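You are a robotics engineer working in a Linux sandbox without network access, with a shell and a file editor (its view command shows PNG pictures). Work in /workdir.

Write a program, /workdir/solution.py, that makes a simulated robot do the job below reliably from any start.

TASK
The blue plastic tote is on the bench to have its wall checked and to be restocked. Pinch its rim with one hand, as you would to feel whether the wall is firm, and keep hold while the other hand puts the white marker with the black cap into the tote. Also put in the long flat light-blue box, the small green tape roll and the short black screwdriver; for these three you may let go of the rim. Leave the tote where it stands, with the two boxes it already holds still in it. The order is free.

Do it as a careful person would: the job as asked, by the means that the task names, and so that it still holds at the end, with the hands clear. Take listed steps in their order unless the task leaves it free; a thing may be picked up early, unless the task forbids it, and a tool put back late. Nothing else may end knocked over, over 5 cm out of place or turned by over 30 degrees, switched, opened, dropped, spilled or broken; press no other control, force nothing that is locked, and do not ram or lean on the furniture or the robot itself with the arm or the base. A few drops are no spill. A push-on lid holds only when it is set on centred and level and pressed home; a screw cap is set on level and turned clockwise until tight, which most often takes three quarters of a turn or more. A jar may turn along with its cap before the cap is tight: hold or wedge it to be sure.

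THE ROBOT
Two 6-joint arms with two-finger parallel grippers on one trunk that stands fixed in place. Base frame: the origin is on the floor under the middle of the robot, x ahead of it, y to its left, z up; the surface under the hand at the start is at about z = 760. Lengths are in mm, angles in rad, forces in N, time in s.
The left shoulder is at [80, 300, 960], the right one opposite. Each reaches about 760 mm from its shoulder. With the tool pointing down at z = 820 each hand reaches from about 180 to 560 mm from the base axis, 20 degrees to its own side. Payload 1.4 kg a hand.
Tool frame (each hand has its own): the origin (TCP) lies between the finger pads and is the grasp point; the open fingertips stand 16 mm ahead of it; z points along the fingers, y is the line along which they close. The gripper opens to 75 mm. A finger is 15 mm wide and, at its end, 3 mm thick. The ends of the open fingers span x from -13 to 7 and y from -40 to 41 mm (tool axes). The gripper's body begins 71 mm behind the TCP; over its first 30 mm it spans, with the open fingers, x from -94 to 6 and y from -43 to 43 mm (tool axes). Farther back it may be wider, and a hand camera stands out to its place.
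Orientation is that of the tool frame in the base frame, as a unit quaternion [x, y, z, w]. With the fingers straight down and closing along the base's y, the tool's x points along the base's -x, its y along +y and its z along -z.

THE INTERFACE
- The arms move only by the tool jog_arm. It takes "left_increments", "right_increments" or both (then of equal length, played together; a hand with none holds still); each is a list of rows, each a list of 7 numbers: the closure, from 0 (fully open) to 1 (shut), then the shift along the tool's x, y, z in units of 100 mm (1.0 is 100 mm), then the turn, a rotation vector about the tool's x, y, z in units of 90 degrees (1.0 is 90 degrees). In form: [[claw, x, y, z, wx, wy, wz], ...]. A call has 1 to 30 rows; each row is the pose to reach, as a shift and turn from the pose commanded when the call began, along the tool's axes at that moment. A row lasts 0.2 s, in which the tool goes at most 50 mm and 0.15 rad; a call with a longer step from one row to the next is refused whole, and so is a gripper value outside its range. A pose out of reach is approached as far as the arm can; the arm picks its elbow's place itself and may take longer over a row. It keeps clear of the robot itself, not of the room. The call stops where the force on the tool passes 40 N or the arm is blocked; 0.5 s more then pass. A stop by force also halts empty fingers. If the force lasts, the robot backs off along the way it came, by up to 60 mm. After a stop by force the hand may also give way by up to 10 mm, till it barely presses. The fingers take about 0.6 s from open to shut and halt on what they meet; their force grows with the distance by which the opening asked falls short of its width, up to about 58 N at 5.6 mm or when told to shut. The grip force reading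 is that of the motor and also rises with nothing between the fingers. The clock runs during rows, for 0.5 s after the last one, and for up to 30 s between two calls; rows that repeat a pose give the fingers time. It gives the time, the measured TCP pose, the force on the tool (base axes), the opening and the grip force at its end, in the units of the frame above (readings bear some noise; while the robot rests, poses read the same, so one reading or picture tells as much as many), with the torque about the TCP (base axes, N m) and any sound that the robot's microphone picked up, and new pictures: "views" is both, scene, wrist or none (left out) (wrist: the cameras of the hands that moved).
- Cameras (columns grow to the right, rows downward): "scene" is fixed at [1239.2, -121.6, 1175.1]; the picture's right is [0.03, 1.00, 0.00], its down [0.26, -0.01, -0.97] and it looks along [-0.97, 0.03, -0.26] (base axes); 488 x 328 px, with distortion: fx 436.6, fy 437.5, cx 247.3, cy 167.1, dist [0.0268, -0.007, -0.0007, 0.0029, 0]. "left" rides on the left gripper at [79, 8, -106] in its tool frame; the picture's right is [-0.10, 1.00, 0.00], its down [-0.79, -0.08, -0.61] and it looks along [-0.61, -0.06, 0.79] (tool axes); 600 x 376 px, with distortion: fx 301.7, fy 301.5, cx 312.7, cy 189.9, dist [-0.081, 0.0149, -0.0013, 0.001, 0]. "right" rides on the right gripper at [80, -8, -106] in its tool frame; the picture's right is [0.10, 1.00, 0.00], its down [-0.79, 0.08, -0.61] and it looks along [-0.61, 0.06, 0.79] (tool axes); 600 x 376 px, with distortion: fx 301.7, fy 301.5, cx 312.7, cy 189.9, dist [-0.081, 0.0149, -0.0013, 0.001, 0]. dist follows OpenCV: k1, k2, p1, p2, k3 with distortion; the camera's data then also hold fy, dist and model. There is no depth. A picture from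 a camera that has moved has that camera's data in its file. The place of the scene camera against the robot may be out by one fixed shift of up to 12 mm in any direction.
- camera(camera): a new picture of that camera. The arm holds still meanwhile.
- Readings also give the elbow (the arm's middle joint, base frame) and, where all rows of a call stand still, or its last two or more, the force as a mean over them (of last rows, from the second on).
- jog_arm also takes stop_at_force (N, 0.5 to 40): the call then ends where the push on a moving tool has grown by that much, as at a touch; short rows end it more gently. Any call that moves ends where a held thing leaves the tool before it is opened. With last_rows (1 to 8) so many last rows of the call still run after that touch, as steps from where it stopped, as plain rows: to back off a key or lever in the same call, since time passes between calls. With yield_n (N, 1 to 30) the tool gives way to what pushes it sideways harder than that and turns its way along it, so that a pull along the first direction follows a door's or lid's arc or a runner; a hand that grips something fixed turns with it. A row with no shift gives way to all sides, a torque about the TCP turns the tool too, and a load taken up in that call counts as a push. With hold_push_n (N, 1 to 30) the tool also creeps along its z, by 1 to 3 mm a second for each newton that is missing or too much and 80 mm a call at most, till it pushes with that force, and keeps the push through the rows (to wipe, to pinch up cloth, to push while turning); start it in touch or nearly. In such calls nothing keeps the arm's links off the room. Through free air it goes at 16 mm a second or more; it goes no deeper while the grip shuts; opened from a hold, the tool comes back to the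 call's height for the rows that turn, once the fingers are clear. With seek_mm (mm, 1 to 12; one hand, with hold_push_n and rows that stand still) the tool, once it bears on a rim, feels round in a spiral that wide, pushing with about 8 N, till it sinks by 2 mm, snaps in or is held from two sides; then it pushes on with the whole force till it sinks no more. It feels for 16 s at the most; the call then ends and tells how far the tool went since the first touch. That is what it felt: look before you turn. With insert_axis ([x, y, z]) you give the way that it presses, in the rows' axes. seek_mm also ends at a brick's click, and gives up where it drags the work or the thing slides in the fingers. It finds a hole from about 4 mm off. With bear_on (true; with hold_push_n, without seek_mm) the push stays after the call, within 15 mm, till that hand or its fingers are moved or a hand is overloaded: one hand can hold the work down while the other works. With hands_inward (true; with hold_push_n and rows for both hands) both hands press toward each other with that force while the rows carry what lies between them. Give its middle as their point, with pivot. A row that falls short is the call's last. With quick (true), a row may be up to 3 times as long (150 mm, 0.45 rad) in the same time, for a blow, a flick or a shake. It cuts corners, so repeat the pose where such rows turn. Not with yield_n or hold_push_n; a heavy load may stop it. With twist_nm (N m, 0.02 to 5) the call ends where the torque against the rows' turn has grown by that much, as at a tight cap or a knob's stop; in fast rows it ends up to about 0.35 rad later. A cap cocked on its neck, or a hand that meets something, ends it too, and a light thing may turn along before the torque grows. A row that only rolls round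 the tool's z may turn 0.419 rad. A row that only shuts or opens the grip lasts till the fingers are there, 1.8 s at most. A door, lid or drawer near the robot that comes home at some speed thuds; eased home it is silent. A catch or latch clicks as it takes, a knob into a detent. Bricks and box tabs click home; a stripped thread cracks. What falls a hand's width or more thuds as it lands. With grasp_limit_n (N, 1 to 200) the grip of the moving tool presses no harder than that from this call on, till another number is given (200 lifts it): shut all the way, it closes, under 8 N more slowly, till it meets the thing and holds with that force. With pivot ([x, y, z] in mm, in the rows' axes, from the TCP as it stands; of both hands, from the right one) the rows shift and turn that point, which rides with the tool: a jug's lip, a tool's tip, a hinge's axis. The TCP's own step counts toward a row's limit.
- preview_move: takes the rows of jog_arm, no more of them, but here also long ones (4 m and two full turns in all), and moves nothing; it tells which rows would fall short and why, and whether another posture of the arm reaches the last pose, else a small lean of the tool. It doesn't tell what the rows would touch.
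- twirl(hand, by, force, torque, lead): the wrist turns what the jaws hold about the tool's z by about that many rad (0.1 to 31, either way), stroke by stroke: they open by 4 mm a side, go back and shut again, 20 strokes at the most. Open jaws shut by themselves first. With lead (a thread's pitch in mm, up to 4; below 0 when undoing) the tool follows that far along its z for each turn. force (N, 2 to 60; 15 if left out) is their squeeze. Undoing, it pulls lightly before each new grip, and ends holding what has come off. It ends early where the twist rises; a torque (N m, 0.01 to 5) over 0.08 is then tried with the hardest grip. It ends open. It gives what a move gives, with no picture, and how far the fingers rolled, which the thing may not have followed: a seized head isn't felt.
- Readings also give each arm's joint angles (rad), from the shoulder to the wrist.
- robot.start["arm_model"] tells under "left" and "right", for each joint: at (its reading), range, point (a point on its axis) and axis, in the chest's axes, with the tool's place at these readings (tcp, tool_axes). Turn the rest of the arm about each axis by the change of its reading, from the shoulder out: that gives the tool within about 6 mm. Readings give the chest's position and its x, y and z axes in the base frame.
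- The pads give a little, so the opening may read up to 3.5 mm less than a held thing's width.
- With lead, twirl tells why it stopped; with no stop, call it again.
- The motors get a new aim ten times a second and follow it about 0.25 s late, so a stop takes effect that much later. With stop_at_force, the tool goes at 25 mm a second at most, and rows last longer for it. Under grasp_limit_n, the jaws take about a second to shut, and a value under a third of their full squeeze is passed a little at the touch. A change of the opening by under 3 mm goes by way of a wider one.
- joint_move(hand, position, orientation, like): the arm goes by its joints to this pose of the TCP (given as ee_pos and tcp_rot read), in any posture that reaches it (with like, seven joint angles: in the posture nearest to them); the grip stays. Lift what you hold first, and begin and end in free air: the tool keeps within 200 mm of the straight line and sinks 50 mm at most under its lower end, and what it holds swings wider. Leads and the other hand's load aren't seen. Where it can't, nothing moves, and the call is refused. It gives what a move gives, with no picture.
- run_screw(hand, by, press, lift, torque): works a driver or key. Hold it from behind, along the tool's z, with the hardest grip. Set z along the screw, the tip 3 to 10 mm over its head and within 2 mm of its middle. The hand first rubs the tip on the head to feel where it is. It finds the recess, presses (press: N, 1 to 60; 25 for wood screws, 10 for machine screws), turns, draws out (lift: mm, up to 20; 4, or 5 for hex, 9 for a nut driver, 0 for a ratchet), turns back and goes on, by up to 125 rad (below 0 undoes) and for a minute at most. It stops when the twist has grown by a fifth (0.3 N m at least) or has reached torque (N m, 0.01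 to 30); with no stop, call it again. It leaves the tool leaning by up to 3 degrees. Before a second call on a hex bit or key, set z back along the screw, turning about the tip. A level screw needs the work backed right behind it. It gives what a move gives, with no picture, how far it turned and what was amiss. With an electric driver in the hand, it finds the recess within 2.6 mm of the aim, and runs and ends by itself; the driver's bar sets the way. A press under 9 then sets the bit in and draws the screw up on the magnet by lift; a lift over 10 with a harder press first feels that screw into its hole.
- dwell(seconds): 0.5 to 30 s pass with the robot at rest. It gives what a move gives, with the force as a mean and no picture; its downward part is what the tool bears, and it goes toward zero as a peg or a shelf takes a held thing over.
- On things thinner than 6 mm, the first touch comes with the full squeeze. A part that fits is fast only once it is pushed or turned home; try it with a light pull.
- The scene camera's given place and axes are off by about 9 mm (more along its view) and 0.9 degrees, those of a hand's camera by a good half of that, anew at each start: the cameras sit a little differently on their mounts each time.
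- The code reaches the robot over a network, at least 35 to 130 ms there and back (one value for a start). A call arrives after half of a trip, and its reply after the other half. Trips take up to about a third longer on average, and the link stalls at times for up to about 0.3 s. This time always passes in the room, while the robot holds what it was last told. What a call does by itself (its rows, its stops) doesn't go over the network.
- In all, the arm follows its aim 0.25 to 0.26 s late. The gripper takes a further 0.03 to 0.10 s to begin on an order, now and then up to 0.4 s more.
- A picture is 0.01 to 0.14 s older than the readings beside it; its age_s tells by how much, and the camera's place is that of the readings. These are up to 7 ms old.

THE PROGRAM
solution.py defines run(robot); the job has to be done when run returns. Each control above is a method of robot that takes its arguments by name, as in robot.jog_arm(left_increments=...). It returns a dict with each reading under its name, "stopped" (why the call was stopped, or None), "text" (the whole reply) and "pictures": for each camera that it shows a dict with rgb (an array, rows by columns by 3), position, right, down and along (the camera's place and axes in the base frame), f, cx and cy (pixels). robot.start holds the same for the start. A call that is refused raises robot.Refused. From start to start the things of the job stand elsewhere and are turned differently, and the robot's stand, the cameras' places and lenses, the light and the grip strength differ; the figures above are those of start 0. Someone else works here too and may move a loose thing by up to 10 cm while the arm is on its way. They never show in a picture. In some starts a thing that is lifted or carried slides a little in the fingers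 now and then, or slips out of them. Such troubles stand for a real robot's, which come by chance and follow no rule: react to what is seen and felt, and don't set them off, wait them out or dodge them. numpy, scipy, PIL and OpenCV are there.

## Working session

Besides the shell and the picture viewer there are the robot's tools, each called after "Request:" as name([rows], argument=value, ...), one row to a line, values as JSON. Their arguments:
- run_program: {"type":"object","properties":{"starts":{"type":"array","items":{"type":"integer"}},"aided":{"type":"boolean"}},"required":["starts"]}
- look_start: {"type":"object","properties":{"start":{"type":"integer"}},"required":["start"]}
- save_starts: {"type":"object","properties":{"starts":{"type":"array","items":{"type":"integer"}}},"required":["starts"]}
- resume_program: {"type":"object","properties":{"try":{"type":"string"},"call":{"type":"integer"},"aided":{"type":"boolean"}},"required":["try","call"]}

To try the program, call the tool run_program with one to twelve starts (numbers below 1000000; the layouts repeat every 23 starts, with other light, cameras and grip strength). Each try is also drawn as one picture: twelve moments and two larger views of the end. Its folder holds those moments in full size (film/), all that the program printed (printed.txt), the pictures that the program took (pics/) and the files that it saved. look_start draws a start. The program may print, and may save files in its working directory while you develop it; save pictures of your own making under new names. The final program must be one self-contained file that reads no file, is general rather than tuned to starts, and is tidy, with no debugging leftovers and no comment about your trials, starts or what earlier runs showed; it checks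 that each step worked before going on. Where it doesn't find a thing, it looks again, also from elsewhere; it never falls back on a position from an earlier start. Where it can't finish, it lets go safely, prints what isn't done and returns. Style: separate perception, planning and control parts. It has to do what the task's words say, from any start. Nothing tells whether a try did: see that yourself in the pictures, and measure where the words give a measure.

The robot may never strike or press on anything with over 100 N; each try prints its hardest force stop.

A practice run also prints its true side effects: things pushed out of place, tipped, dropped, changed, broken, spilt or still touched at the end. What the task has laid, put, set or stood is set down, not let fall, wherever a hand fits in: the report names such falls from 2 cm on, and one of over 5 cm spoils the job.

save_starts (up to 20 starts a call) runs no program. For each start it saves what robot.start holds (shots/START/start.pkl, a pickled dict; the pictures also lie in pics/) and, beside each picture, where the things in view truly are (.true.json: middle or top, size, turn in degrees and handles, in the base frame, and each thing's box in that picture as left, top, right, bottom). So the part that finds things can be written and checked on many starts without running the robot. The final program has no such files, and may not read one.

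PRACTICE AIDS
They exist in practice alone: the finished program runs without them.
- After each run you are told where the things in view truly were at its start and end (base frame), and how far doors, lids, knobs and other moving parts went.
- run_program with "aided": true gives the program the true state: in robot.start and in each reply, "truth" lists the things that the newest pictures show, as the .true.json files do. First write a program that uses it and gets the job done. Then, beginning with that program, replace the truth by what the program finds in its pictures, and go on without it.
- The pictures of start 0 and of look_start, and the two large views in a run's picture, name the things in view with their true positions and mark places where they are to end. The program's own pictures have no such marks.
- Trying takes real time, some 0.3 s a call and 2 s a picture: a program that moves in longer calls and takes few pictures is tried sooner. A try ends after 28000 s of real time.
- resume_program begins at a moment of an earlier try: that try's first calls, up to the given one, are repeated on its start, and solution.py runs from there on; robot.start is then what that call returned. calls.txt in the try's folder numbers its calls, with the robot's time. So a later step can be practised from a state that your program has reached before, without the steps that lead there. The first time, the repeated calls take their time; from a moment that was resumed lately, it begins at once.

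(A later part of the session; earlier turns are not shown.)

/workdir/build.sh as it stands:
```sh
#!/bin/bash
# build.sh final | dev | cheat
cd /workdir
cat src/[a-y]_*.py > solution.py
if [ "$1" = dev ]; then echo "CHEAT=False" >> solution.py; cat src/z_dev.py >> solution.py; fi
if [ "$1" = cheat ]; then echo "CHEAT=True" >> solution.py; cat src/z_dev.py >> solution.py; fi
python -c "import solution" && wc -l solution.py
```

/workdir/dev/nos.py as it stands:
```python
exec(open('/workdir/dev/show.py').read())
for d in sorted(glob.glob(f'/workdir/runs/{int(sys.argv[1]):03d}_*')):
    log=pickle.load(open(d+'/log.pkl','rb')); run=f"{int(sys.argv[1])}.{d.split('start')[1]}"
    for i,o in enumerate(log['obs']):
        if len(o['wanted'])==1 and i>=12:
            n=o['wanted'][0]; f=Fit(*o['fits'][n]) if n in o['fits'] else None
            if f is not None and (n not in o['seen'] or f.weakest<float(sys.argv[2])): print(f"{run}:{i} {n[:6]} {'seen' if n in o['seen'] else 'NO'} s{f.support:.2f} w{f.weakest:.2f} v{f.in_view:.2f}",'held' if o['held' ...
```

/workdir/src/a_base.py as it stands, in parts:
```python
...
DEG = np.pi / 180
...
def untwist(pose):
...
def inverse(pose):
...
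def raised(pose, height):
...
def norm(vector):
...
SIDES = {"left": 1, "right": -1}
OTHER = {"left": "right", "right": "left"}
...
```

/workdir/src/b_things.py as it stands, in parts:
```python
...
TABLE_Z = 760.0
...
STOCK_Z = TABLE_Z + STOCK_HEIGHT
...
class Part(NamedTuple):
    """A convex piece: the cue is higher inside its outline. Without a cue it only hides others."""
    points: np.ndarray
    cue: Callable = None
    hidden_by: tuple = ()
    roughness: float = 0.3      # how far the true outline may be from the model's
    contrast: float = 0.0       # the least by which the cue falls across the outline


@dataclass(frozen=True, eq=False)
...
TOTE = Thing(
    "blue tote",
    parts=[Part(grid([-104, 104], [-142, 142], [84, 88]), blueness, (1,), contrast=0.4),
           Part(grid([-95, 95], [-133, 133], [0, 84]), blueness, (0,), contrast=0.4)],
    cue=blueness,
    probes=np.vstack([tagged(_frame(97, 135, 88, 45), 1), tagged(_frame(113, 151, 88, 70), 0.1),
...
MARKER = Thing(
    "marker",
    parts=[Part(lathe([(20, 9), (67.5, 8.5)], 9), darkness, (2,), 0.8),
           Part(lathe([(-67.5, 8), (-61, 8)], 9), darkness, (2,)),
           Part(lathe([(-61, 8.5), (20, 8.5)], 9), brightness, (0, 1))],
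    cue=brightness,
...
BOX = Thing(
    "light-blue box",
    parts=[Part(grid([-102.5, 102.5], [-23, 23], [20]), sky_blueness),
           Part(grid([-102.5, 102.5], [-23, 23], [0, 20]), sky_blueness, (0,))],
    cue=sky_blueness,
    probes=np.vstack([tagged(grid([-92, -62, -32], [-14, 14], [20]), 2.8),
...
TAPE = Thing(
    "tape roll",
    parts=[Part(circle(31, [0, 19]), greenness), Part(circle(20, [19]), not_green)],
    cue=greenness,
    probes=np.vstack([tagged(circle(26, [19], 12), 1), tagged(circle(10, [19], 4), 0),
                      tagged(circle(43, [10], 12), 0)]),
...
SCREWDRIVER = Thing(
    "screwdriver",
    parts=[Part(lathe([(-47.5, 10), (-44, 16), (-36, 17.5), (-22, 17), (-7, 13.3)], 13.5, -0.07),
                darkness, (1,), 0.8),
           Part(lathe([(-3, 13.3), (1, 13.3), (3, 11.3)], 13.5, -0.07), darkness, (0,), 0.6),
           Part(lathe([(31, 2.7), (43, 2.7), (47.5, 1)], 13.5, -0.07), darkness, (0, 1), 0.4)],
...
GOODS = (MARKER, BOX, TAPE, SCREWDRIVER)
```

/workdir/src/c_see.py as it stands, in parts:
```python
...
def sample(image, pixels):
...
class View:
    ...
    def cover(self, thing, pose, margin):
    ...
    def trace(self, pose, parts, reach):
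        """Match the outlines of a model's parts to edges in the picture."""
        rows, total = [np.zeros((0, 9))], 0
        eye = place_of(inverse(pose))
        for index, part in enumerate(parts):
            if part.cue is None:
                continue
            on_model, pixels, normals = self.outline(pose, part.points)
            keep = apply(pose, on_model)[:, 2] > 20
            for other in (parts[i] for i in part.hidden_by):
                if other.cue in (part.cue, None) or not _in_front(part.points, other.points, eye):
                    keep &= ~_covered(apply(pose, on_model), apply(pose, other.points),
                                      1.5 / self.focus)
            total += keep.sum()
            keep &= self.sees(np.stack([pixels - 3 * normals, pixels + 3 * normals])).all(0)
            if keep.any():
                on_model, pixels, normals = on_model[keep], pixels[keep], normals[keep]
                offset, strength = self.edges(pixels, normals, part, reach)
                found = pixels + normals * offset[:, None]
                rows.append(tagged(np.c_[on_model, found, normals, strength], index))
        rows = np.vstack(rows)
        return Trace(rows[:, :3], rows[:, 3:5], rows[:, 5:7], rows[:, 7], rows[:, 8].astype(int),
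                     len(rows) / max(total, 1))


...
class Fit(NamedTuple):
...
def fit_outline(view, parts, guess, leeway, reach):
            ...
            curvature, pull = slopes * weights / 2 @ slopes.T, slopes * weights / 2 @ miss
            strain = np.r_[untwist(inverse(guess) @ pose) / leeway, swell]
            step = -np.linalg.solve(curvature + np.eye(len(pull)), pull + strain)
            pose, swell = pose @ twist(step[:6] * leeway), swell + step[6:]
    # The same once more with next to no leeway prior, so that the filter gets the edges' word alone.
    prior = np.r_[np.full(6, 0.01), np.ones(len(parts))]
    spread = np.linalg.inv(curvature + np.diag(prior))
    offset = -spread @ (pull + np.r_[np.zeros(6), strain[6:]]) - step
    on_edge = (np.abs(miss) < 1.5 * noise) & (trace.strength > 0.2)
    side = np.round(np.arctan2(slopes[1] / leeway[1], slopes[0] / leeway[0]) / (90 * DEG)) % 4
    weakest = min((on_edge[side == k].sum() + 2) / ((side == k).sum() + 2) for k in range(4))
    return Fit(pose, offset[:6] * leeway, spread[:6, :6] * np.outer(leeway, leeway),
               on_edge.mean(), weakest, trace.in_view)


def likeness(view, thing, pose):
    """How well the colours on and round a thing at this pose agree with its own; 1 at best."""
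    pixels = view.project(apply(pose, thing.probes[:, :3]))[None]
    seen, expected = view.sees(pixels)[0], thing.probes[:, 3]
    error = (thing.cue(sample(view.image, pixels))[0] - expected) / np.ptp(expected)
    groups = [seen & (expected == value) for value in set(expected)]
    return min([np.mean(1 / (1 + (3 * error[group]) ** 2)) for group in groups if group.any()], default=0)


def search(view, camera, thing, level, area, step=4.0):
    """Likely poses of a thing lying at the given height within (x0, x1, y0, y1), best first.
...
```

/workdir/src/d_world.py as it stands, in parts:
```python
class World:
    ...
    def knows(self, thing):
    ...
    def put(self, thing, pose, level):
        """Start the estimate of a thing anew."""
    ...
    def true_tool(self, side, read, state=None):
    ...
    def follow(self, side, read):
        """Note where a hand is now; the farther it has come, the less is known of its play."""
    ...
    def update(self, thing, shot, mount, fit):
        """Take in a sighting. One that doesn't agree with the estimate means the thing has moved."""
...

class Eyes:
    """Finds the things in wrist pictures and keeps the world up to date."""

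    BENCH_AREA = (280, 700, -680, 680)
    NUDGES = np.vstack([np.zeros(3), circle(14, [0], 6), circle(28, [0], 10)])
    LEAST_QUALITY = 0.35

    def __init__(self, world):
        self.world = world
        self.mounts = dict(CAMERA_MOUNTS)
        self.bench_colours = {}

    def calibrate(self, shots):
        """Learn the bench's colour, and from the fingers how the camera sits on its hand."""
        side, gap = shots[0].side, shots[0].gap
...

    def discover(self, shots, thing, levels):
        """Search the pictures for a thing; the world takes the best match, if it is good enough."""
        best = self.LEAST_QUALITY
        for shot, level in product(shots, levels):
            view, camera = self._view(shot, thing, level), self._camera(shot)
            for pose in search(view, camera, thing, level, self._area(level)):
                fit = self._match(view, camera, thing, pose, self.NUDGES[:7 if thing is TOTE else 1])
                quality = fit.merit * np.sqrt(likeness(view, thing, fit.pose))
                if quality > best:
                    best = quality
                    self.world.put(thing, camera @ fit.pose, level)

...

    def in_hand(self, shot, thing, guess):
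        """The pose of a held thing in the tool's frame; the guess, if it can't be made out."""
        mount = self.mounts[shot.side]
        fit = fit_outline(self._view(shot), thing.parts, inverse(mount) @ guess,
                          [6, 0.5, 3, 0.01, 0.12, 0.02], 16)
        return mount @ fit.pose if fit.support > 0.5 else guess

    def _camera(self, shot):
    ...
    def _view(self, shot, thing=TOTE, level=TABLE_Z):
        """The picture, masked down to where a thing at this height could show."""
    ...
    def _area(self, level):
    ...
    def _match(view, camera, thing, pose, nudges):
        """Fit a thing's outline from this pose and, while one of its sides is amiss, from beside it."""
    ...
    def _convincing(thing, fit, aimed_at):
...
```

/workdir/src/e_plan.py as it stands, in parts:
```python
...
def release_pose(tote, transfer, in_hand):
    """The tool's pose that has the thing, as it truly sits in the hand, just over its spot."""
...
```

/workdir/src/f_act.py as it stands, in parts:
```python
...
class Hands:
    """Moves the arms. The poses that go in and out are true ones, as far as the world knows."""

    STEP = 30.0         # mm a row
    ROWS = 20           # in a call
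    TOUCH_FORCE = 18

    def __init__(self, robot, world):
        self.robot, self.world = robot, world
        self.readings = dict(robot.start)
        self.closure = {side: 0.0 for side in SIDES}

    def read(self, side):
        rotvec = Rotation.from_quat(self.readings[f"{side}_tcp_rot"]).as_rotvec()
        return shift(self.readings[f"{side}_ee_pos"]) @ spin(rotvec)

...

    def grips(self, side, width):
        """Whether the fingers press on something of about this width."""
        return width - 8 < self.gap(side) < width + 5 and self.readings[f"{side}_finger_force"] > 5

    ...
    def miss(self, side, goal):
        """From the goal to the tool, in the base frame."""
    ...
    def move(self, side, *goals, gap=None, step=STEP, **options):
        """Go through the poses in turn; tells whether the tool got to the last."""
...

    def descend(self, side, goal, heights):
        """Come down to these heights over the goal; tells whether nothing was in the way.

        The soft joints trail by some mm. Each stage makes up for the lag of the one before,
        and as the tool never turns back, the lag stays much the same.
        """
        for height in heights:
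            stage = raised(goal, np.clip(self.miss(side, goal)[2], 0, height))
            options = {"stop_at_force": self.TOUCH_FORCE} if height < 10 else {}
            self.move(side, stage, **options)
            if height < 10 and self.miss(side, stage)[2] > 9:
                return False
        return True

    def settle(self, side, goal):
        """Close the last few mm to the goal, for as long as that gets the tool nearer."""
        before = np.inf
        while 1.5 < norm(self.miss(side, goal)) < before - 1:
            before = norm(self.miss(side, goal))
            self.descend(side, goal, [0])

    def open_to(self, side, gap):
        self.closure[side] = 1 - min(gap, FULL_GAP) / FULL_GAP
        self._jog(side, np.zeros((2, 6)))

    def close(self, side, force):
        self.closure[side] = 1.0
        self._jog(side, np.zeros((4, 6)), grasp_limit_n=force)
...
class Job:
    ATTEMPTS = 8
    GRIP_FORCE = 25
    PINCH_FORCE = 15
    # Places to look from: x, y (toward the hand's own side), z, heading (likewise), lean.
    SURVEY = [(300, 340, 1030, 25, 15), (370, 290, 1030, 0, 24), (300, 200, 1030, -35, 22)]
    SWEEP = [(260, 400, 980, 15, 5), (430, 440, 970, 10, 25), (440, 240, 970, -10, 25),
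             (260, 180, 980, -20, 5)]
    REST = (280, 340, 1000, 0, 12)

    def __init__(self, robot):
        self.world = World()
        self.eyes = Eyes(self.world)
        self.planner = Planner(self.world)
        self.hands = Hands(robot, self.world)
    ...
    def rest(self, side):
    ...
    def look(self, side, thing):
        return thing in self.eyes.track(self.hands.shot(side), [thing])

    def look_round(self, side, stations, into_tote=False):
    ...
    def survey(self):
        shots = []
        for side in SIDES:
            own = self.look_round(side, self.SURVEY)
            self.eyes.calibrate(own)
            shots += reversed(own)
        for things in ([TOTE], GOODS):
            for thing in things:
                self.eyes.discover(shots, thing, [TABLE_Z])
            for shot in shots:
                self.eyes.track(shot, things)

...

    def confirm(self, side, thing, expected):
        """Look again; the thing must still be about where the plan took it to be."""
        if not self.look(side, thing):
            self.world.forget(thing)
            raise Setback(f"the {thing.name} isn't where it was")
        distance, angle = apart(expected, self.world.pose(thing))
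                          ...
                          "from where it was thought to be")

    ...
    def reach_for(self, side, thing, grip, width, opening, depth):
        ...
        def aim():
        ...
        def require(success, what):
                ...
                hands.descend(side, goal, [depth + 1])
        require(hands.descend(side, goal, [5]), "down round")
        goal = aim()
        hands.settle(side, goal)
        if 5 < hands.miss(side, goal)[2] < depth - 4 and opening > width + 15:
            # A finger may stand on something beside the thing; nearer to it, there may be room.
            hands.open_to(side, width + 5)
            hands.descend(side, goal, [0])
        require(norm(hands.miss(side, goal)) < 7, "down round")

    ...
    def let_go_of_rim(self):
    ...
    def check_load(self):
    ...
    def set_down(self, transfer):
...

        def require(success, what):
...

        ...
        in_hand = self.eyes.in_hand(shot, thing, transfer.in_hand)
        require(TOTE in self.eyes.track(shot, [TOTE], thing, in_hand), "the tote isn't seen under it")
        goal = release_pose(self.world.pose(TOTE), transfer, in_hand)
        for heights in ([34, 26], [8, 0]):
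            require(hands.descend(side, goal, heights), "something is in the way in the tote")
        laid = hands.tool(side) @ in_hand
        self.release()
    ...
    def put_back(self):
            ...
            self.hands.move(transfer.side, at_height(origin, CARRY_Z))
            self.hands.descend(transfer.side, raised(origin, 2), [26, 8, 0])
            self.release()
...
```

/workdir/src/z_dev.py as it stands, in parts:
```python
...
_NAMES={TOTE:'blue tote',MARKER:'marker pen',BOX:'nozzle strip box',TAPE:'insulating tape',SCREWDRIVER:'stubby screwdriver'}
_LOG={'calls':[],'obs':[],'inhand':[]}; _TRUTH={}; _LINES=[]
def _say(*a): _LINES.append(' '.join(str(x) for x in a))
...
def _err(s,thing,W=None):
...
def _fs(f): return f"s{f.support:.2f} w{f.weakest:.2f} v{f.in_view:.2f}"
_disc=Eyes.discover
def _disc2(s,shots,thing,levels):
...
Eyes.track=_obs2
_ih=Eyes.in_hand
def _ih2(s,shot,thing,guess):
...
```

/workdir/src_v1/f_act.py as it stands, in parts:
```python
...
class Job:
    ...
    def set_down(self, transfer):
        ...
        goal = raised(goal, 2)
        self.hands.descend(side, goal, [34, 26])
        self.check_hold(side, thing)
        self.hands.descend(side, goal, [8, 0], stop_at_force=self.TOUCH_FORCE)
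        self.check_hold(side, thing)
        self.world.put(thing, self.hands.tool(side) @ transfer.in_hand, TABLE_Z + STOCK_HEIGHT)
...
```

View /workdir/dev/z.png

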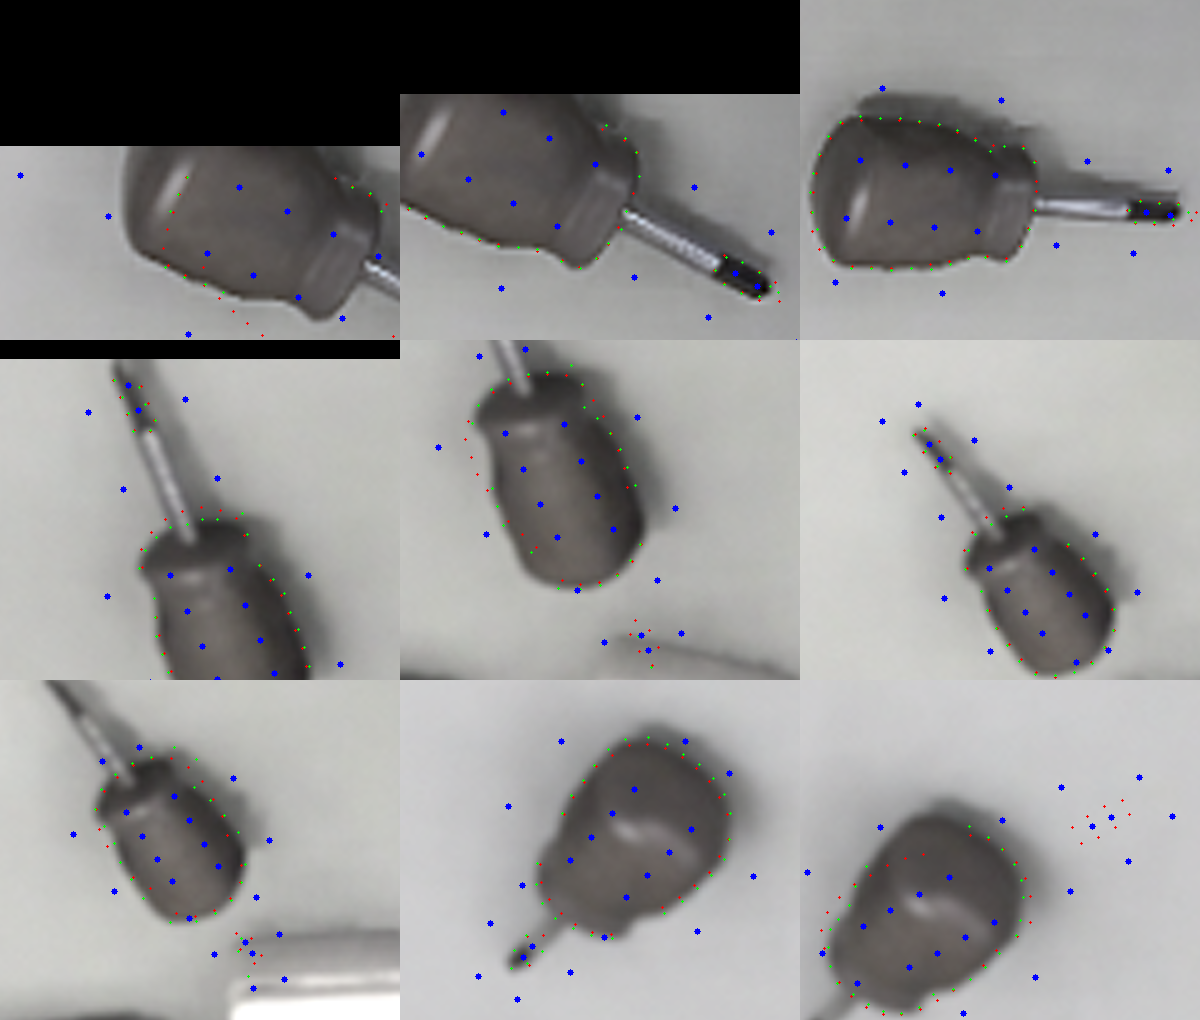

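```bash
cd /workdir && python - <<'EOF'
import re
def sub(f,a,b):
    s=open(f).read(); assert s.count(a)==1,(f,a,s.count(a)); open(f,'w').write(s.replace(a,b))
B,C,D,E,F,Zd=['src/'+n for n in ('b_things.py','c_see.py','d_world.py','e_plan.py','f_act.py','z_dev.py')]
sub(B,'''    contrast: float = 0.0       # the least by which the cue falls across the outline
''','''    contrast: float = 0.0       # the least by which the cue falls across the outline
    faint: bool = False         # its outline is used where it shows, but needn't show
''')
sub(B,'''[0, 84]), blueness, (0,), contrast=0.4)],''','''[0, 84]), blueness, (0,), 1.0, 0.4, faint=True)],''')
sub(C,'''np.stack([pixels - 3 * normals, pixels + 3 * normals])''','''np.stack([pixels - 5 * normals, pixels + 5 * normals])''')
sub(C,'''    on_edge = (np.abs(miss) < 1.5 * noise) & (trace.strength > 0.2)
    side = np.round(np.arctan2(slopes[1] / leeway[1], slopes[0] / leeway[0]) / (90 * DEG)) % 4
    weakest = min((on_edge[side == k].sum() + 2) / ((side == k).sum() + 2) for k in range(4))
    return Fit(pose, offset[:6] * leeway, spread[:6, :6] * np.outer(leeway, leeway),
               on_edge.mean(), weakest, trace.in_view)
''','''    on_edge = (np.abs(miss) < 1.5 * noise) & (trace.strength > 0.2)
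    amiss = ~on_edge & ~np.array([part.faint for part in parts])[trace.part]
    side = np.round(np.arctan2(slopes[1] / leeway[1], slopes[0] / leeway[0]) / (90 * DEG)) % 4
    weakest = min(1 - amiss[side == k].sum() / ((on_edge | amiss)[side == k].sum() + 2) for k in range(4))
    return Fit(pose, offset[:6] * leeway, spread[:6, :6] * np.outer(leeway, leeway),
               on_edge.sum() / ((on_edge | amiss).sum() + 1), weakest, trace.in_view)
''')
sub(C,'''    error = (thing.cue(sample(view.image, pixels))[0] - expected) / np.ptp(expected)
''','''    found = np.clip(thing.cue(sample(view.image, pixels))[0], expected.min(), expected.max())
    error = (found - expected) / np.ptp(expected)
''')
s=open(D).read()
a=s.index('    def discover('); b=s.index('    def in_hand(')
s=s[:a]+'''    def best_guess(self, shots, thing, levels):
        """The place, at one of these heights, that looks most like the thing in any of the pictures."""
        best = Guess(0.0, np.eye(4), TABLE_Z)
        for shot, level in product(shots, levels):
            view, camera = self._view(shot, thing, level), self._camera(shot)
            for other in filter(self.world.knows, set(GOODS) - {thing}):
                view.usable[view.cover(other, inverse(camera) @ self.world.pose(other), 0)] = 0
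            for pose in search(view, camera, thing, level, self._area(level)):
                fit = self._match(view, camera, thing, pose, self.NUDGES[:7 if thing is TOTE else 1])
                quality = fit.merit * np.sqrt(likeness(view, thing, fit.pose))
                if quality > best.quality:
                    best = Guess(quality, camera @ fit.pose, level)
        return best

    def adopt(self, thing, guess, shots):
        """Take a guess for the thing's place, and refine it in the pictures."""
        self.world.put(thing, guess.pose, guess.level)
        for shot in shots:
            self.track(shot, thing, bystanders=())

    def track(self, shot, aim, bystanders=(TOTE,) + GOODS, held=None, in_hand=None):
        """Bring the known things up to date, trying harder for the aim; tells whether that is seen."""
        self.world.follow(shot.side, shot.read)
        seen = []
        for thing in (TOTE,) + GOODS:
            if not (self.world.knows(thing) and (thing is aim or thing in bystanders)):
                continue
            view = self._view(shot, thing, self.world.levels[thing])
            if held:
                view.usable[view.cover(held, inverse(self.mounts[shot.side]) @ in_hand, 8)] = 0
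            fit = self._match(view, self._camera(shot), thing, self.world.pose(thing),
                              self.NUDGES if thing is aim else self.NUDGES[:1])
            if self._convincing(thing, fit, thing is aim):
                self.world.update(thing, shot, self.mounts[shot.side], fit)
                seen.append(thing)
        return aim in seen

'''+s[b:]
s=s.replace('''    LEAST_QUALITY = 0.35
''','')
s=s.replace('''class Eyes:''','''class Guess(NamedTuple):
    quality: float      # 1 at best
    pose: np.ndarray
    level: float


class Eyes:''')
open(D,'w').write(s)

s=open(F).read()
a=s.index('    def descend('); b=s.index('    def open_to(')
s=s[:a]+'''    def descend(self, side, goal, heights):
        """Come down to these heights over the goal.

        The soft joints trail by some mm. Each stage makes up for the lag of the one before,
        and as the tool never turns back, the lag stays much the same.
        """
        for height in heights:
            stage = raised(goal, np.clip(self.miss(side, goal)[2], 0, height))
            self.move(side, stage, **({"stop_at_force": self.TOUCH_FORCE} if height < 10 else {}))

    def land(self, side, goal, heights):
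        """Descend, and push on while the joints merely stick; tells whether nothing was in the way."""
        self.descend(side, goal, heights)
        for _ in range(3):
            if self.miss(side, goal)[2] < heights[-1] + 3 or self.upward_force(side) > self.FRICTION:
                break
            self.descend(side, goal, heights[-1:])
        return self.miss(side, goal)[2] < heights[-1] + 7

    def settle(self, side, goal):
        """Close the last few mm to the goal, for as long as that gets the tool nearer."""
        before = np.inf
        while 1.5 < norm(self.miss(side, goal)) < before - 1:
            before = norm(self.miss(side, goal))
            self.land(side, goal, [0])

'''+s[b:]
s=s.replace('''    TOUCH_FORCE = 18
''','''    TOUCH_FORCE = 18
    FRICTION = 6        # the most that the joints' friction shows as upward force
''')
s=s.replace('''    def grips(self''','''    def upward_force(self, side):
        return self.readings[f"{side}_contact_force"][2]

    def grips(self''')
open(F,'w').write(s)
sub(F,'''    SURVEY = [(300, 340, 1030, 25, 15), (370, 290, 1030, 0, 24), (300, 200, 1030, -35, 22)]
''','''    SURVEY = [(360, 380, 1000, 0, 30), (240, 400, 1010, 18, 16), (280, 200, 1020, -35, 22),
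              (240, 290, 1000, 0, 15)]
''')
sub(F,'''    PINCH_FORCE = 15
''','''    PINCH_FORCE = 15
    SURE, PLAUSIBLE = 0.5, 0.3      # qualities of a guess
''')
sub(F,'''        return thing in self.eyes.track(self.hands.shot(side), [thing])''','''        return self.eyes.track(self.hands.shot(side), thing)''')
s=open(F).read()
a=s.index('        for things in ([TOTE], GOODS):'); b=s.index('    def confirm(')
s=s[:a]+'''        for thing in (TOTE, TAPE, BOX, MARKER, SCREWDRIVER):
            guess = self.eyes.best_guess(shots, thing, [TABLE_Z])
            if guess.quality > self.SURE:
                self.eyes.adopt(thing, guess, shots)

    def find(self, thing):
        """Look round with each hand until the thing's place is known; tells whether it is."""
        if self.world.knows(thing):
            return True
        into_tote = thing in self.lifted
        sides = sorted(SIDES, key=lambda side: (side == self.pinching, side != self.last_side))
        guesses, shots = [], []
        for side, stations in product(sides, (self.SURVEY, self.SWEEP)):
            if side == self.pinching:
                self.let_go_of_rim()
            self.rest(OTHER[side])
            new = self.look_round(side, stations, into_tote)
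            shots += new
            guesses.append(self.eyes.best_guess(new, thing, [TABLE_Z, STOCK_Z][:1 + into_tote]))
            if guesses[-1].quality > self.SURE:
                break
        best = max(guesses, key=lambda guess: guess.quality)
        if best.quality > self.PLAUSIBLE:
            self.eyes.adopt(thing, best, shots)
        return self.world.knows(thing)

'''+s[b:]
open(F,'w').write(s)
sub(F,'''        require(hands.descend(side, goal, [5]), "down round")
        goal = aim()
''','''        hands.land(side, goal, [5])
        goal = aim()
''')
sub(F,'''            hands.descend(side, goal, [0])
        require(norm''','''            hands.settle(side, goal)
        require(norm''')
sub(F,'''        require(TOTE in self.eyes.track(shot, [TOTE], thing, in_hand), "the tote isn't seen under it")
        goal = release_pose(self.world.pose(TOTE), transfer, in_hand)
        for heights in ([34, 26], [8, 0]):
            require(hands.descend(side, goal, heights), "something is in the way in the tote")
''','''        require(self.eyes.track(shot, TOTE, held=thing, in_hand=in_hand), "the tote isn't seen under it")
        goal = release_pose(self.world.pose(TOTE), transfer, in_hand)
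        require(hands.land(side, goal, [34, 26, 8, 0]), "something is in the way in the tote")
''')
sub(F,'''self.hands.descend(transfer.side, raised(origin, 2), [26, 8, 0])''','''self.hands.land(transfer.side, raised(origin, 2), [26, 8, 0])''')

s=open(Zd).read()
a=s.index('_disc=Eyes.discover'); b=s.index('_ih=Eyes.in_hand')
s=s[:a]+'''_disc=Eyes.best_guess
def _disc2(s,shots,thing,levels):
    _FITS.clear(); r=_disc(s,shots,thing,levels)
    c=sorted([(f.merit*np.sqrt(likeness(v,t,f.pose)),f,cam@f.pose,likeness(v,t,f.pose)) for t,f,v,cam in _FITS],key=lambda x:-x[0])
    other=[x for x in c if norm(x[2][:2,3]-c[0][2][:2,3])>60]
    _say('   DISCOVER',thing.name,*[f"| q{q:.2f} {_fs(f)} l{l:.2f} {_err(s,thing,W)}" for q,f,W,l in c[:1]+other[:1]])
    _LOG['disc'].append(dict(shots=[tuple(x) for x in shots],thing=thing.name,levels=levels,before=_snap(s),mounts=dict(s.mounts),bench=dict(s.bench_colours),truth=dict(_TRUTH)))
    return r
Eyes.best_guess=_disc2
def _snap(s): return (s.world.state.copy(),s.world.covariance.copy(),{k.name:v for k,v in s.world.levels.items()})
_obs=Eyes.track
def _obs2(s,shot,aim,bystanders=(TOTE,)+GOODS,held=None,in_hand=None):
    before=_snap(s)
    t0=s.world.true_tool(shot.side,shot.read); _FITS.clear()
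    r=_obs(s,shot,aim,bystanders,held,in_hand)
    seen=[t for t,f,_,_ in _FITS if Eyes._convincing(t,f,t is aim)]
    for t,f,v,_ in _FITS:
        if t is aim and f.in_view>0.05: _say('     ','SEE' if r else 'no ' if bystanders else 'n/a',t.name[:8],_err(s,t),_fs(f),f"l{likeness(v,t,f.pose):.2f} obs{len(_LOG['obs'])}")
    t1=s.world.true_tool(shot.side,shot.read); d=untwist(inverse(shot.read)@t1); c=untwist(inverse(t0)@t1)
    if bystanders: _say(f"    obs{len(_LOG['obs'])} {shot.side} hand err {d[:3].round()} {d[3:]/DEG} change {c[:3].round()} {c[3:]/DEG}",*[t.name[:4] for t in seen if t is not aim])
    tr=next((r_.get('truth') for _,r_ in _LOG['calls'][::-1] if r_.get('pictures',{}).get(shot.side) is shot.picture),None)
    _LOG['obs'].append(dict(shot=tuple(shot),wanted=[aim.name],bystanders=bool(bystanders),held=held and held.name,in_hand=in_hand,before=before,tool=t1,mount=s.mounts[shot.side],bench=s.bench_colours[shot.side],
        poses={t.name:s.world.pose(t) for t in s.world.levels},seen=[t.name for t in seen],truth=tr,fits={t.name:tuple(f) for t,f,_,_ in _FITS}))
    return r
Eyes.track=_obs2
'''+s[b:]
s=s.replace("_LOG={'calls':[],","_LOG={'calls':[],'disc':[],")
open(Zd,'w').write(s)
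EOF
sed -i "s/if len(o\['wanted'\])==1 and i>=12:/if o['bystanders']:/" dev/nos.py; ./build.sh dev
```

```text
1587 solution.py
```

```bash
cd /workdir && python - <<'EOF'
F='src/f_act.py'; s=open(F).read()
a='''        require(hands.land(side, goal, [34, 26, 8, 0]), "something is in the way in the tote")
'''
assert a in s
s=s.replace(a,'''        hands.descend(side, goal, [34, 26])
        self.check_load()
        require(hands.land(side, goal, [8, 0]), "something is in the way in the tote")
''')
open(F,'w').write(s)
EOF
./build.sh dev
```

```text
1589 solution.py
```

Request:
run_program(starts=[100,101,102,104,106,107], aided=true)

```text
start 100: the program ran to its end; ended at 215 s after 132 calls; force stops 0; side effects: none; picture: runs/009_start100/film.png
truly, at the start (base frame, mm): marker pen middle [513.0, -277.0, 769.0], turned -76.0 degrees; blue tote middle [422.0, -40.0, 804.0], turned -5.0 degrees; nozzle strip box middle [480.0, 257.0, 770.0], turned -136.0 degrees; insulating tape middle [374.0, 399.0, 769.0], turned 79.0 degrees; stubby screwdriver middle [453.0, -423.0, 776.0], turned 160.0 degrees; lint-free foam pad middle [635.0, -325.0, 776.0]; swab box middle [465.0, -44.0, 795.0], turned 85.0 degrees; filter box middle [380.0, -26.0, 795.0], turned 85.0 degrees; blue print button middle [685.0, -212.0, 788.0], slid to -0.0 (shut 0.0, open 4.0); cartridge drawer middle [480.0, -90.0, 609.0], slid to 0.0 (shut 0.0, open 340.0); proof printer power switch middle [750.0, -212.0, 790.0], turned to 90.0 degrees (shut 0.0, open 90.0); bench scale middle [720.0, -470.0, 769.0], turned -90.0 degrees; lab beaker middle [770.0, -330.0, 807.0], turned -90.0 degrees; proof head middle [792.0, 260.0, 865.0], slid to 0.0 (shut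 0.0, open 350.0); rubber stamp middle [630.0, -615.0, 799.0], turned -90.0 degrees; proof sheet middle [740.0, 80.0, 782.0], its own corners [[686.0, 153.0, 782.0], [689.0, 5.0, 782.0], [794.0, 7.0, 782.0], [791.0, 155.0, 782.0]], 100% lying open
truly, at the end (base frame, mm): marker pen middle [421.0, -60.0, 833.0], turned -95.0 degrees; blue tote middle [422.0, -40.0, 804.0], turned -5.0 degrees; nozzle strip box middle [375.0, -32.0, 836.0], turned 85.0 degrees; insulating tape middle [479.0, 21.0, 835.0], turned 70.0 degrees; stubby screwdriver middle [468.0, -84.0, 842.0], turned -95.0 degrees; filter box middle [381.0, -26.0, 795.0], turned 85.0 degrees; swab box middle [467.0, -44.0, 795.0], turned 85.0 degrees; lint-free foam pad middle [635.0, -325.0, 776.0]; tool drawer middle [480.0, 360.0, 609.0], slid to 0.0 (shut 0.0, open 340.0)
truly, parts that move: blue print button slides from 0 (shut) to 4 (open) mm: -0 at the start, -0 to -0 on the way, -0 at the end; cartridge drawer slides from 0 (shut) to 340 (open) mm: 0 at the start, 0 to 0 on the way, 0 at the end; proof printer power switch turns from 0 (shut) to 90 (open) degrees: 90 at the start, 90 to 90 on the way, 90 at the end; proof head slides from 0 (shut) to 350 (open) mm: 0 at the start, 0 to 0 on the way, 0 at the end; tape drawer slides from 0 (shut) to 340 (open) mm: 0 at the start, 0 to 0 on the way, 0 at the end; bench scale tare button slides from 0 (shut) to 2 (open) mm: -0 at the start, -0 to -0 on the way, -0 at the end; tool drawer slides from 0 (shut) to 340 (open) mm: 0 at the start, 0 to 0 on the way, 0 at the end
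The marker is in the tote.
The light-blue box is in the tote.
The tape roll is in the tote.
The screwdriver is in the tote.

start 101: the program ran to its end; ended at 215 s after 131 calls; force stops 0; side effects: none; picture: runs/009_start101/film.png
truly, at the start (base frame, mm): marker pen middle [434.0, -227.0, 769.0], turned 88.0 degrees; blue tote middle [455.0, 5.0, 804.0], turned 96.0 degrees; nozzle strip box middle [402.0, 181.0, 770.0], turned -9.0 degrees; insulating tape middle [393.0, 321.0, 769.0], turned 67.0 degrees; stubby screwdriver middle [385.0, -433.0, 776.0], turned 40.0 degrees; lint-free foam pad middle [635.0, -325.0, 776.0]; swab box middle [450.0, 48.0, 795.0], turned -174.0 degrees; filter box middle [450.0, -39.0, 795.0], turned -174.0 degrees; tool drawer middle [480.0, 360.0, 609.0], slid to 0.0 (shut 0.0, open 340.0); blue print button middle [685.0, -212.0, 788.0], slid to -0.0 (shut 0.0, open 4.0); cartridge drawer middle [480.0, -90.0, 609.0], slid to 0.0 (shut 0.0, open 340.0); proof printer power switch middle [750.0, -212.0, 790.0], turned to 90.0 degrees (shut 0.0, open 90.0); bench scale middle [720.0, -470.0, 769.0], turned -90.0 degrees; lab beaker middle [770.0, -330.0, 807.0], turned -90.0 degrees; proof head middle [792.0, 260.0, 865.0], slid to 0.0 (shut 0.0, open 350.0); rubber stamp middle [630.0, -615.0, 799.0], turned -90.0 degrees
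truly, at the end (base frame, mm): marker pen middle [476.0, 20.0, 836.0], turned 6.0 degrees; blue tote middle [455.0, 4.0, 804.0], turned 96.0 degrees; nozzle strip box middle [456.0, -34.0, 836.0], turned 7.0 degrees; insulating tape middle [384.0, 44.0, 835.0], turned -76.0 degrees; stubby screwdriver middle [472.0, 69.0, 843.0], turned -172.0 degrees; swab box middle [450.0, 47.0, 795.0], turned -174.0 degrees; filter box middle [450.0, -42.0, 795.0], turned -174.0 degrees; lint-free foam pad middle [635.0, -325.0, 776.0]; tool drawer middle [480.0, 360.0, 609.0], slid to 0.0 (shut 0.0, open 340.0)
truly, parts that move: tool drawer slides from 0 (shut) to 340 (open) mm: 0 at the start, 0 to 0 on the way, 0 at the end; blue print button slides from 0 (shut) to 4 (open) mm: -0 at the start, -0 to -0 on the way, -0 at the end; cartridge drawer slides from 0 (shut) to 340 (open) mm: 0 at the start, 0 to 0 on the way, 0 at the end; proof printer power switch turns from 0 (shut) to 90 (open) degrees: 90 at the start, 90 to 90 on the way, 90 at the end; proof head slides from 0 (shut) to 350 (open) mm: 0 at the start, 0 to 0 on the way, 0 at the end; tape drawer slides from 0 (shut) to 340 (open) mm: 0 at the start, 0 to 0 on the way, 0 at the end; bench scale tare button slides from 0 (shut) to 2 (open) mm: -0 at the start, -0 to -0 on the way, -0 at the end
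The marker is in the tote.
The light-blue box is in the tote.
The tape roll is in the tote.
The screwdriver is in the tote.

start 102: the program ran to its end; ended at 225 s after 146 calls; force stops 0; side effects: none; picture: runs/009_start102/film.png
truly, at the start (base frame, mm): marker pen middle [554.0, -239.0, 769.0], turned 81.0 degrees; blue tote middle [527.0, -10.0, 804.0], turned -92.0 degrees; nozzle strip box middle [443.0, 269.0, 770.0], turned 4.0 degrees; insulating tape middle [629.0, 320.0, 769.0], turned 76.0 degrees; stubby screwdriver middle [559.0, -362.0, 776.0], turned -179.0 degrees; swab box middle [526.0, -53.0, 795.0], turned -2.0 degrees; lint-free foam pad middle [685.0, -325.0, 776.0]; filter box middle [538.0, 33.0, 795.0], turned -2.0 degrees; tool drawer middle [530.0, 360.0, 609.0], slid to 0.0 (shut 0.0, open 340.0); blue print button middle [735.0, -212.0, 788.0], slid to -0.0 (shut 0.0, open 4.0); cartridge drawer middle [530.0, -90.0, 609.0], slid to 0.0 (shut 0.0, open 340.0); bench scale tare button middle [684.0, -525.0, 779.0], slid to -0.0 (shut 0.0, open 2.0); ink cartridge middle [777.0, 260.0, 835.0], turned -90.0 degrees; tape drawer middle [530.0, -540.0, 609.0], slid to 0.0 (shut 0.0, open 340.0); proof printer power switch middle [800.0, -212.0, 790.0], turned to 90.0 degrees (shut 0.0, open 90.0); bench scale middle [770.0, -470.0, 769.0], turned -90.0 degrees
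truly, at the end (base frame, mm): marker pen middle [509.0, -13.0, 832.0], turned -2.0 degrees; blue tote middle [527.0, -11.0, 804.0], turned -92.0 degrees; nozzle strip box middle [526.0, 37.0, 836.0], turned -2.0 degrees; insulating tape middle [460.0, -58.0, 835.0], turned -21.0 degrees; stubby screwdriver middle [573.0, -40.0, 842.0], turned 178.0 degrees; swab box middle [527.0, -57.0, 795.0], turned -3.0 degrees
truly, parts that move: tool drawer slides from 0 (shut) to 340 (open) mm: 0 at the start, 0 to 0 on the way, 0 at the end; blue print button slides from 0 (shut) to 4 (open) mm: -0 at the start, -0 to -0 on the way, -0 at the end; cartridge drawer slides from 0 (shut) to 340 (open) mm: 0 at the start, 0 to 0 on the way, 0 at the end; bench scale tare button slides from 0 (shut) to 2 (open) mm: -0 at the start, -0 to -0 on the way, -0 at the end; tape drawer slides from 0 (shut) to 340 (open) mm: 0 at the start, 0 to 0 on the way, 0 at the end; proof printer power switch turns from 0 (shut) to 90 (open) degrees: 90 at the start, 90 to 90 on the way, 90 at the end; proof head slides from 0 (shut) to 350 (open) mm: 0 at the start, 0 to 0 on the way, 0 at the end; cleaner spray bottle trigger turns from 0 (shut) to 20 (open) degrees: -0 at the start, -0 to -0 on the way, -0 at the end
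marker: the marker isn't where it was
The marker is in the tote.
The light-blue box is in the tote.
The tape roll is in the tote.
The screwdriver is in the tote.

start 104: the program ran to its end; ended at 209 s after 133 calls; force stops 0; side effects: none; picture: runs/009_start104/film.png
truly, at the start (base frame, mm): marker pen middle [505.0, -289.0, 769.0], turned 11.0 degrees; blue tote middle [540.0, -50.0, 804.0], turned 0.0 degrees; nozzle strip box middle [572.0, 171.0, 770.0], turned 162.0 degrees; insulating tape middle [623.0, 471.0, 769.0], turned -37.0 degrees; stubby screwdriver middle [548.0, -370.0, 776.0], turned -159.0 degrees; filter box middle [497.0, -40.0, 795.0], turned 90.0 degrees; tool drawer middle [530.0, 310.0, 609.0], slid to 0.0 (shut 0.0, open 340.0); lint-free foam pad middle [685.0, -375.0, 776.0]; swab box middle [583.0, -50.0, 795.0], turned 90.0 degrees; cartridge drawer middle [530.0, -140.0, 609.0], slid to 0.0 (shut 0.0, open 340.0); blue print button middle [735.0, -262.0, 788.0], slid to -0.0 (shut 0.0, open 4.0); ink cartridge middle [777.0, 210.0, 835.0], turned -90.0 degrees; proof printer power switch middle [800.0, -262.0, 790.0], turned to 90.0 degrees (shut 0.0, open 90.0); tape drawer middle [530.0, -590.0, 609.0], slid to 0.0 (shut 0.0, open 340.0); lab beaker middle [820.0, -380.0, 807.0], turned -90.0 degrees; bench scale middle [770.0, -520.0, 769.0], turned -90.0 degrees
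truly, at the end (base frame, mm): marker pen middle [539.0, -66.0, 834.0], turned 90.0 degrees; blue tote middle [540.0, -51.0, 804.0], turned 0.0 degrees; nozzle strip box middle [492.0, -49.0, 836.0], turned 90.0 degrees; insulating tape middle [589.0, 14.0, 835.0], turned -87.0 degrees; stubby screwdriver middle [593.0, -91.0, 842.0], turned -89.0 degrees; filter box middle [495.0, -39.0, 795.0], turned 89.0 degrees
truly, parts that move: tool drawer slides from 0 (shut) to 340 (open) mm: 0 at the start, 0 to 0 on the way, 0 at the end; cartridge drawer slides from 0 (shut) to 340 (open) mm: 0 at the start, 0 to 0 on the way, 0 at the end; blue print button slides from 0 (shut) to 4 (open) mm: -0 at the start, -0 to -0 on the way, -0 at the end; proof printer power switch turns from 0 (shut) to 90 (open) degrees: 90 at the start, 90 to 90 on the way, 90 at the end; tape drawer slides from 0 (shut) to 340 (open) mm: 0 at the start, 0 to 0 on the way, 0 at the end; bench scale tare button slides from 0 (shut) to 2 (open) mm: -0 at the start, -0 to -0 on the way, -0 at the end; proof head slides from 0 (shut) to 350 (open) mm: 0 at the start, 0 to 0 on the way, 0 at the end; cleaner spray bottle trigger turns from 0 (shut) to 20 (open) degrees: -0 at the start, -0 to -0 on the way, -0 at the end
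The marker is in the tote.
The light-blue box is in the tote.
The tape roll is in the tote.
The screwdriver is in the tote.

start 106: the program ran to its end; ended at 258 s after 160 calls; force stops 0; side effects: none; picture: runs/009_start106/film.png
truly, at the start (base frame, mm): marker pen middle [478.0, -241.0, 769.0], turned 151.0 degrees; blue tote middle [451.0, -11.0, 804.0], turned 57.0 degrees; nozzle strip box middle [422.0, 289.0, 770.0], turned 40.0 degrees; insulating tape middle [473.0, 497.0, 769.0], turned -67.0 degrees; stubby screwdriver middle [530.0, -379.0, 776.0], turned -111.0 degrees; lint-free foam pad middle [635.0, -275.0, 776.0]; filter box middle [419.0, -42.0, 795.0], turned 147.0 degrees; swab box middle [475.0, 25.0, 795.0], turned 147.0 degrees; blue print button middle [685.0, -162.0, 788.0], slid to -0.0 (shut 0.0, open 4.0); ink cartridge middle [727.0, 310.0, 835.0], turned -90.0 degrees; bench scale middle [720.0, -420.0, 769.0], turned -90.0 degrees; rubber stamp middle [630.0, -565.0, 799.0], turned -90.0 degrees; lab beaker middle [770.0, -280.0, 807.0], turned -90.0 degrees; cartridge drawer middle [480.0, -40.0, 609.0], slid to 0.0 (shut 0.0, open 340.0); proof printer power switch middle [750.0, -162.0, 790.0], turned to 90.0 degrees (shut 0.0, open 90.0); proof head middle [792.0, 310.0, 865.0], slid to 0.0 (shut 0.0, open 350.0)
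truly, at the end (base frame, mm): marker pen middle [468.0, -22.0, 835.0], turned 147.0 degrees; blue tote middle [451.0, -12.0, 804.0], turned 57.0 degrees; nozzle strip box middle [472.0, 29.0, 836.0], turned -33.0 degrees; insulating tape middle [369.0, -17.0, 835.0], turned 76.0 degrees; stubby screwdriver middle [464.0, -76.0, 842.0], turned 148.0 degrees; filter box middle [419.0, -42.0, 795.0], turned 147.0 degrees; lint-free foam pad middle [635.0, -275.0, 776.0]; swab box middle [474.0, 24.0, 795.0], turned 147.0 degrees; tool drawer middle [480.0, 410.0, 609.0], slid to 0.0 (shut 0.0, open 340.0)
truly, parts that move: blue print button slides from 0 (shut) to 4 (open) mm: -0 at the start, -0 to -0 on the way, -0 at the end; cartridge drawer slides from 0 (shut) to 340 (open) mm: 0 at the start, 0 to 0 on the way, 0 at the end; proof printer power switch turns from 0 (shut) to 90 (open) degrees: 90 at the start, 90 to 90 on the way, 90 at the end; proof head slides from 0 (shut) to 350 (open) mm: 0 at the start, 0 to 0 on the way, 0 at the end; tape drawer slides from 0 (shut) to 340 (open) mm: 0 at the start, 0 to 0 on the way, 0 at the end; tool drawer slides from 0 (shut) to 340 (open) mm: 0 at the start, 0 to 0 on the way, 0 at the end; bench scale tare button slides from 0 (shut) to 2 (open) mm: -0 at the start, -0 to -0 on the way, -0 at the end
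The marker is in the tote.
The light-blue box is in the tote.
The tape roll is in the tote.
The screwdriver is in the tote.

start 107: the program ran to its end; ended at 252 s after 167 calls; force stops 0; side effects: none; picture: runs/009_start107/film.png
truly, at the start (base frame, mm): marker pen middle [429.0, -387.0, 769.0], turned 151.0 degrees; blue tote middle [418.0, -88.0, 804.0], turned -123.0 degrees; nozzle strip box middle [496.0, 229.0, 770.0], turned 84.0 degrees; insulating tape middle [448.0, 392.0, 769.0], turned -12.0 degrees; stubby screwdriver middle [450.0, -512.0, 776.0], turned -146.0 degrees; swab box middle [395.0, -124.0, 795.0], turned -33.0 degrees; lint-free foam pad middle [585.0, -375.0, 776.0]; blue print button middle [635.0, -262.0, 788.0], slid to -0.0 (shut 0.0, open 4.0); filter box middle [450.0, -57.0, 795.0], turned -33.0 degrees; ink cartridge middle [677.0, 210.0, 835.0], turned -90.0 degrees; proof printer power switch middle [700.0, -262.0, 790.0], turned to 90.0 degrees (shut 0.0, open 90.0); lab beaker middle [720.0, -380.0, 807.0], turned -90.0 degrees; bench scale tare button middle [584.0, -575.0, 779.0], slid to -0.0 (shut 0.0, open 2.0); proof head middle [742.0, 210.0, 865.0], slid to 0.0 (shut 0.0, open 350.0); bench scale middle [670.0, -520.0, 769.0], turned -90.0 degrees; proof sheet middle [755.0, 440.0, 760.0], its own corners [[708.0, 517.0, 760.0], [697.0, 370.0, 760.0], [802.0, 363.0, 760.0], [813.0, 510.0, 760.0]], 100% lying open
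truly, at the end (base frame, mm): marker pen middle [436.0, -101.0, 833.0], turned 147.0 degrees; blue tote middle [418.0, -88.0, 804.0], turned -123.0 degrees; nozzle strip box middle [440.0, -48.0, 836.0], turned 147.0 degrees; insulating tape middle [335.0, -95.0, 835.0], turned -135.0 degrees; stubby screwdriver middle [433.0, -153.0, 842.0], turned 145.0 degrees; swab box middle [391.0, -128.0, 795.0], turned -33.0 degrees; lint-free foam pad middle [585.0, -375.0, 776.0]; filter box middle [449.0, -58.0, 795.0], turned -33.0 degrees; blue print button middle [635.0, -262.0, 788.0], slid to -0.0 (shut 0.0, open 4.0); tool drawer middle [430.0, 310.0, 609.0], slid to 0.0 (shut 0.0, open 340.0); bench scale tare button middle [584.0, -575.0, 779.0], slid to -0.0 (shut 0.0, open 2.0)
truly, parts that move: blue print button slides from 0 (shut) to 4 (open) mm: -0 at the start, -0 to -0 on the way, -0 at the end; proof printer power switch turns from 0 (shut) to 90 (open) degrees: 90 at the start, 90 to 90 on the way, 90 at the end; bench scale tare button slides from 0 (shut) to 2 (open) mm: -0 at the start, -0 to -0 on the way, -0 at the end; proof head slides from 0 (shut) to 350 (open) mm: 0 at the start, 0 to 0 on the way, 0 at the end; cartridge drawer slides from 0 (shut) to 340 (open) mm: 0 at the start, 0 to 0 on the way, 0 at the end; tape drawer slides from 0 (shut) to 340 (open) mm: 0 at the start, 0 to 0 on the way, 0 at the end; tool drawer slides from 0 (shut) to 340 (open) mm: 0 at the start, 0 to 0 on the way, 0 at the end
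The marker is in the tote.
The light-blue box is in the tote.
The tape roll is in the tote.
The screwdriver is in the tote.
```

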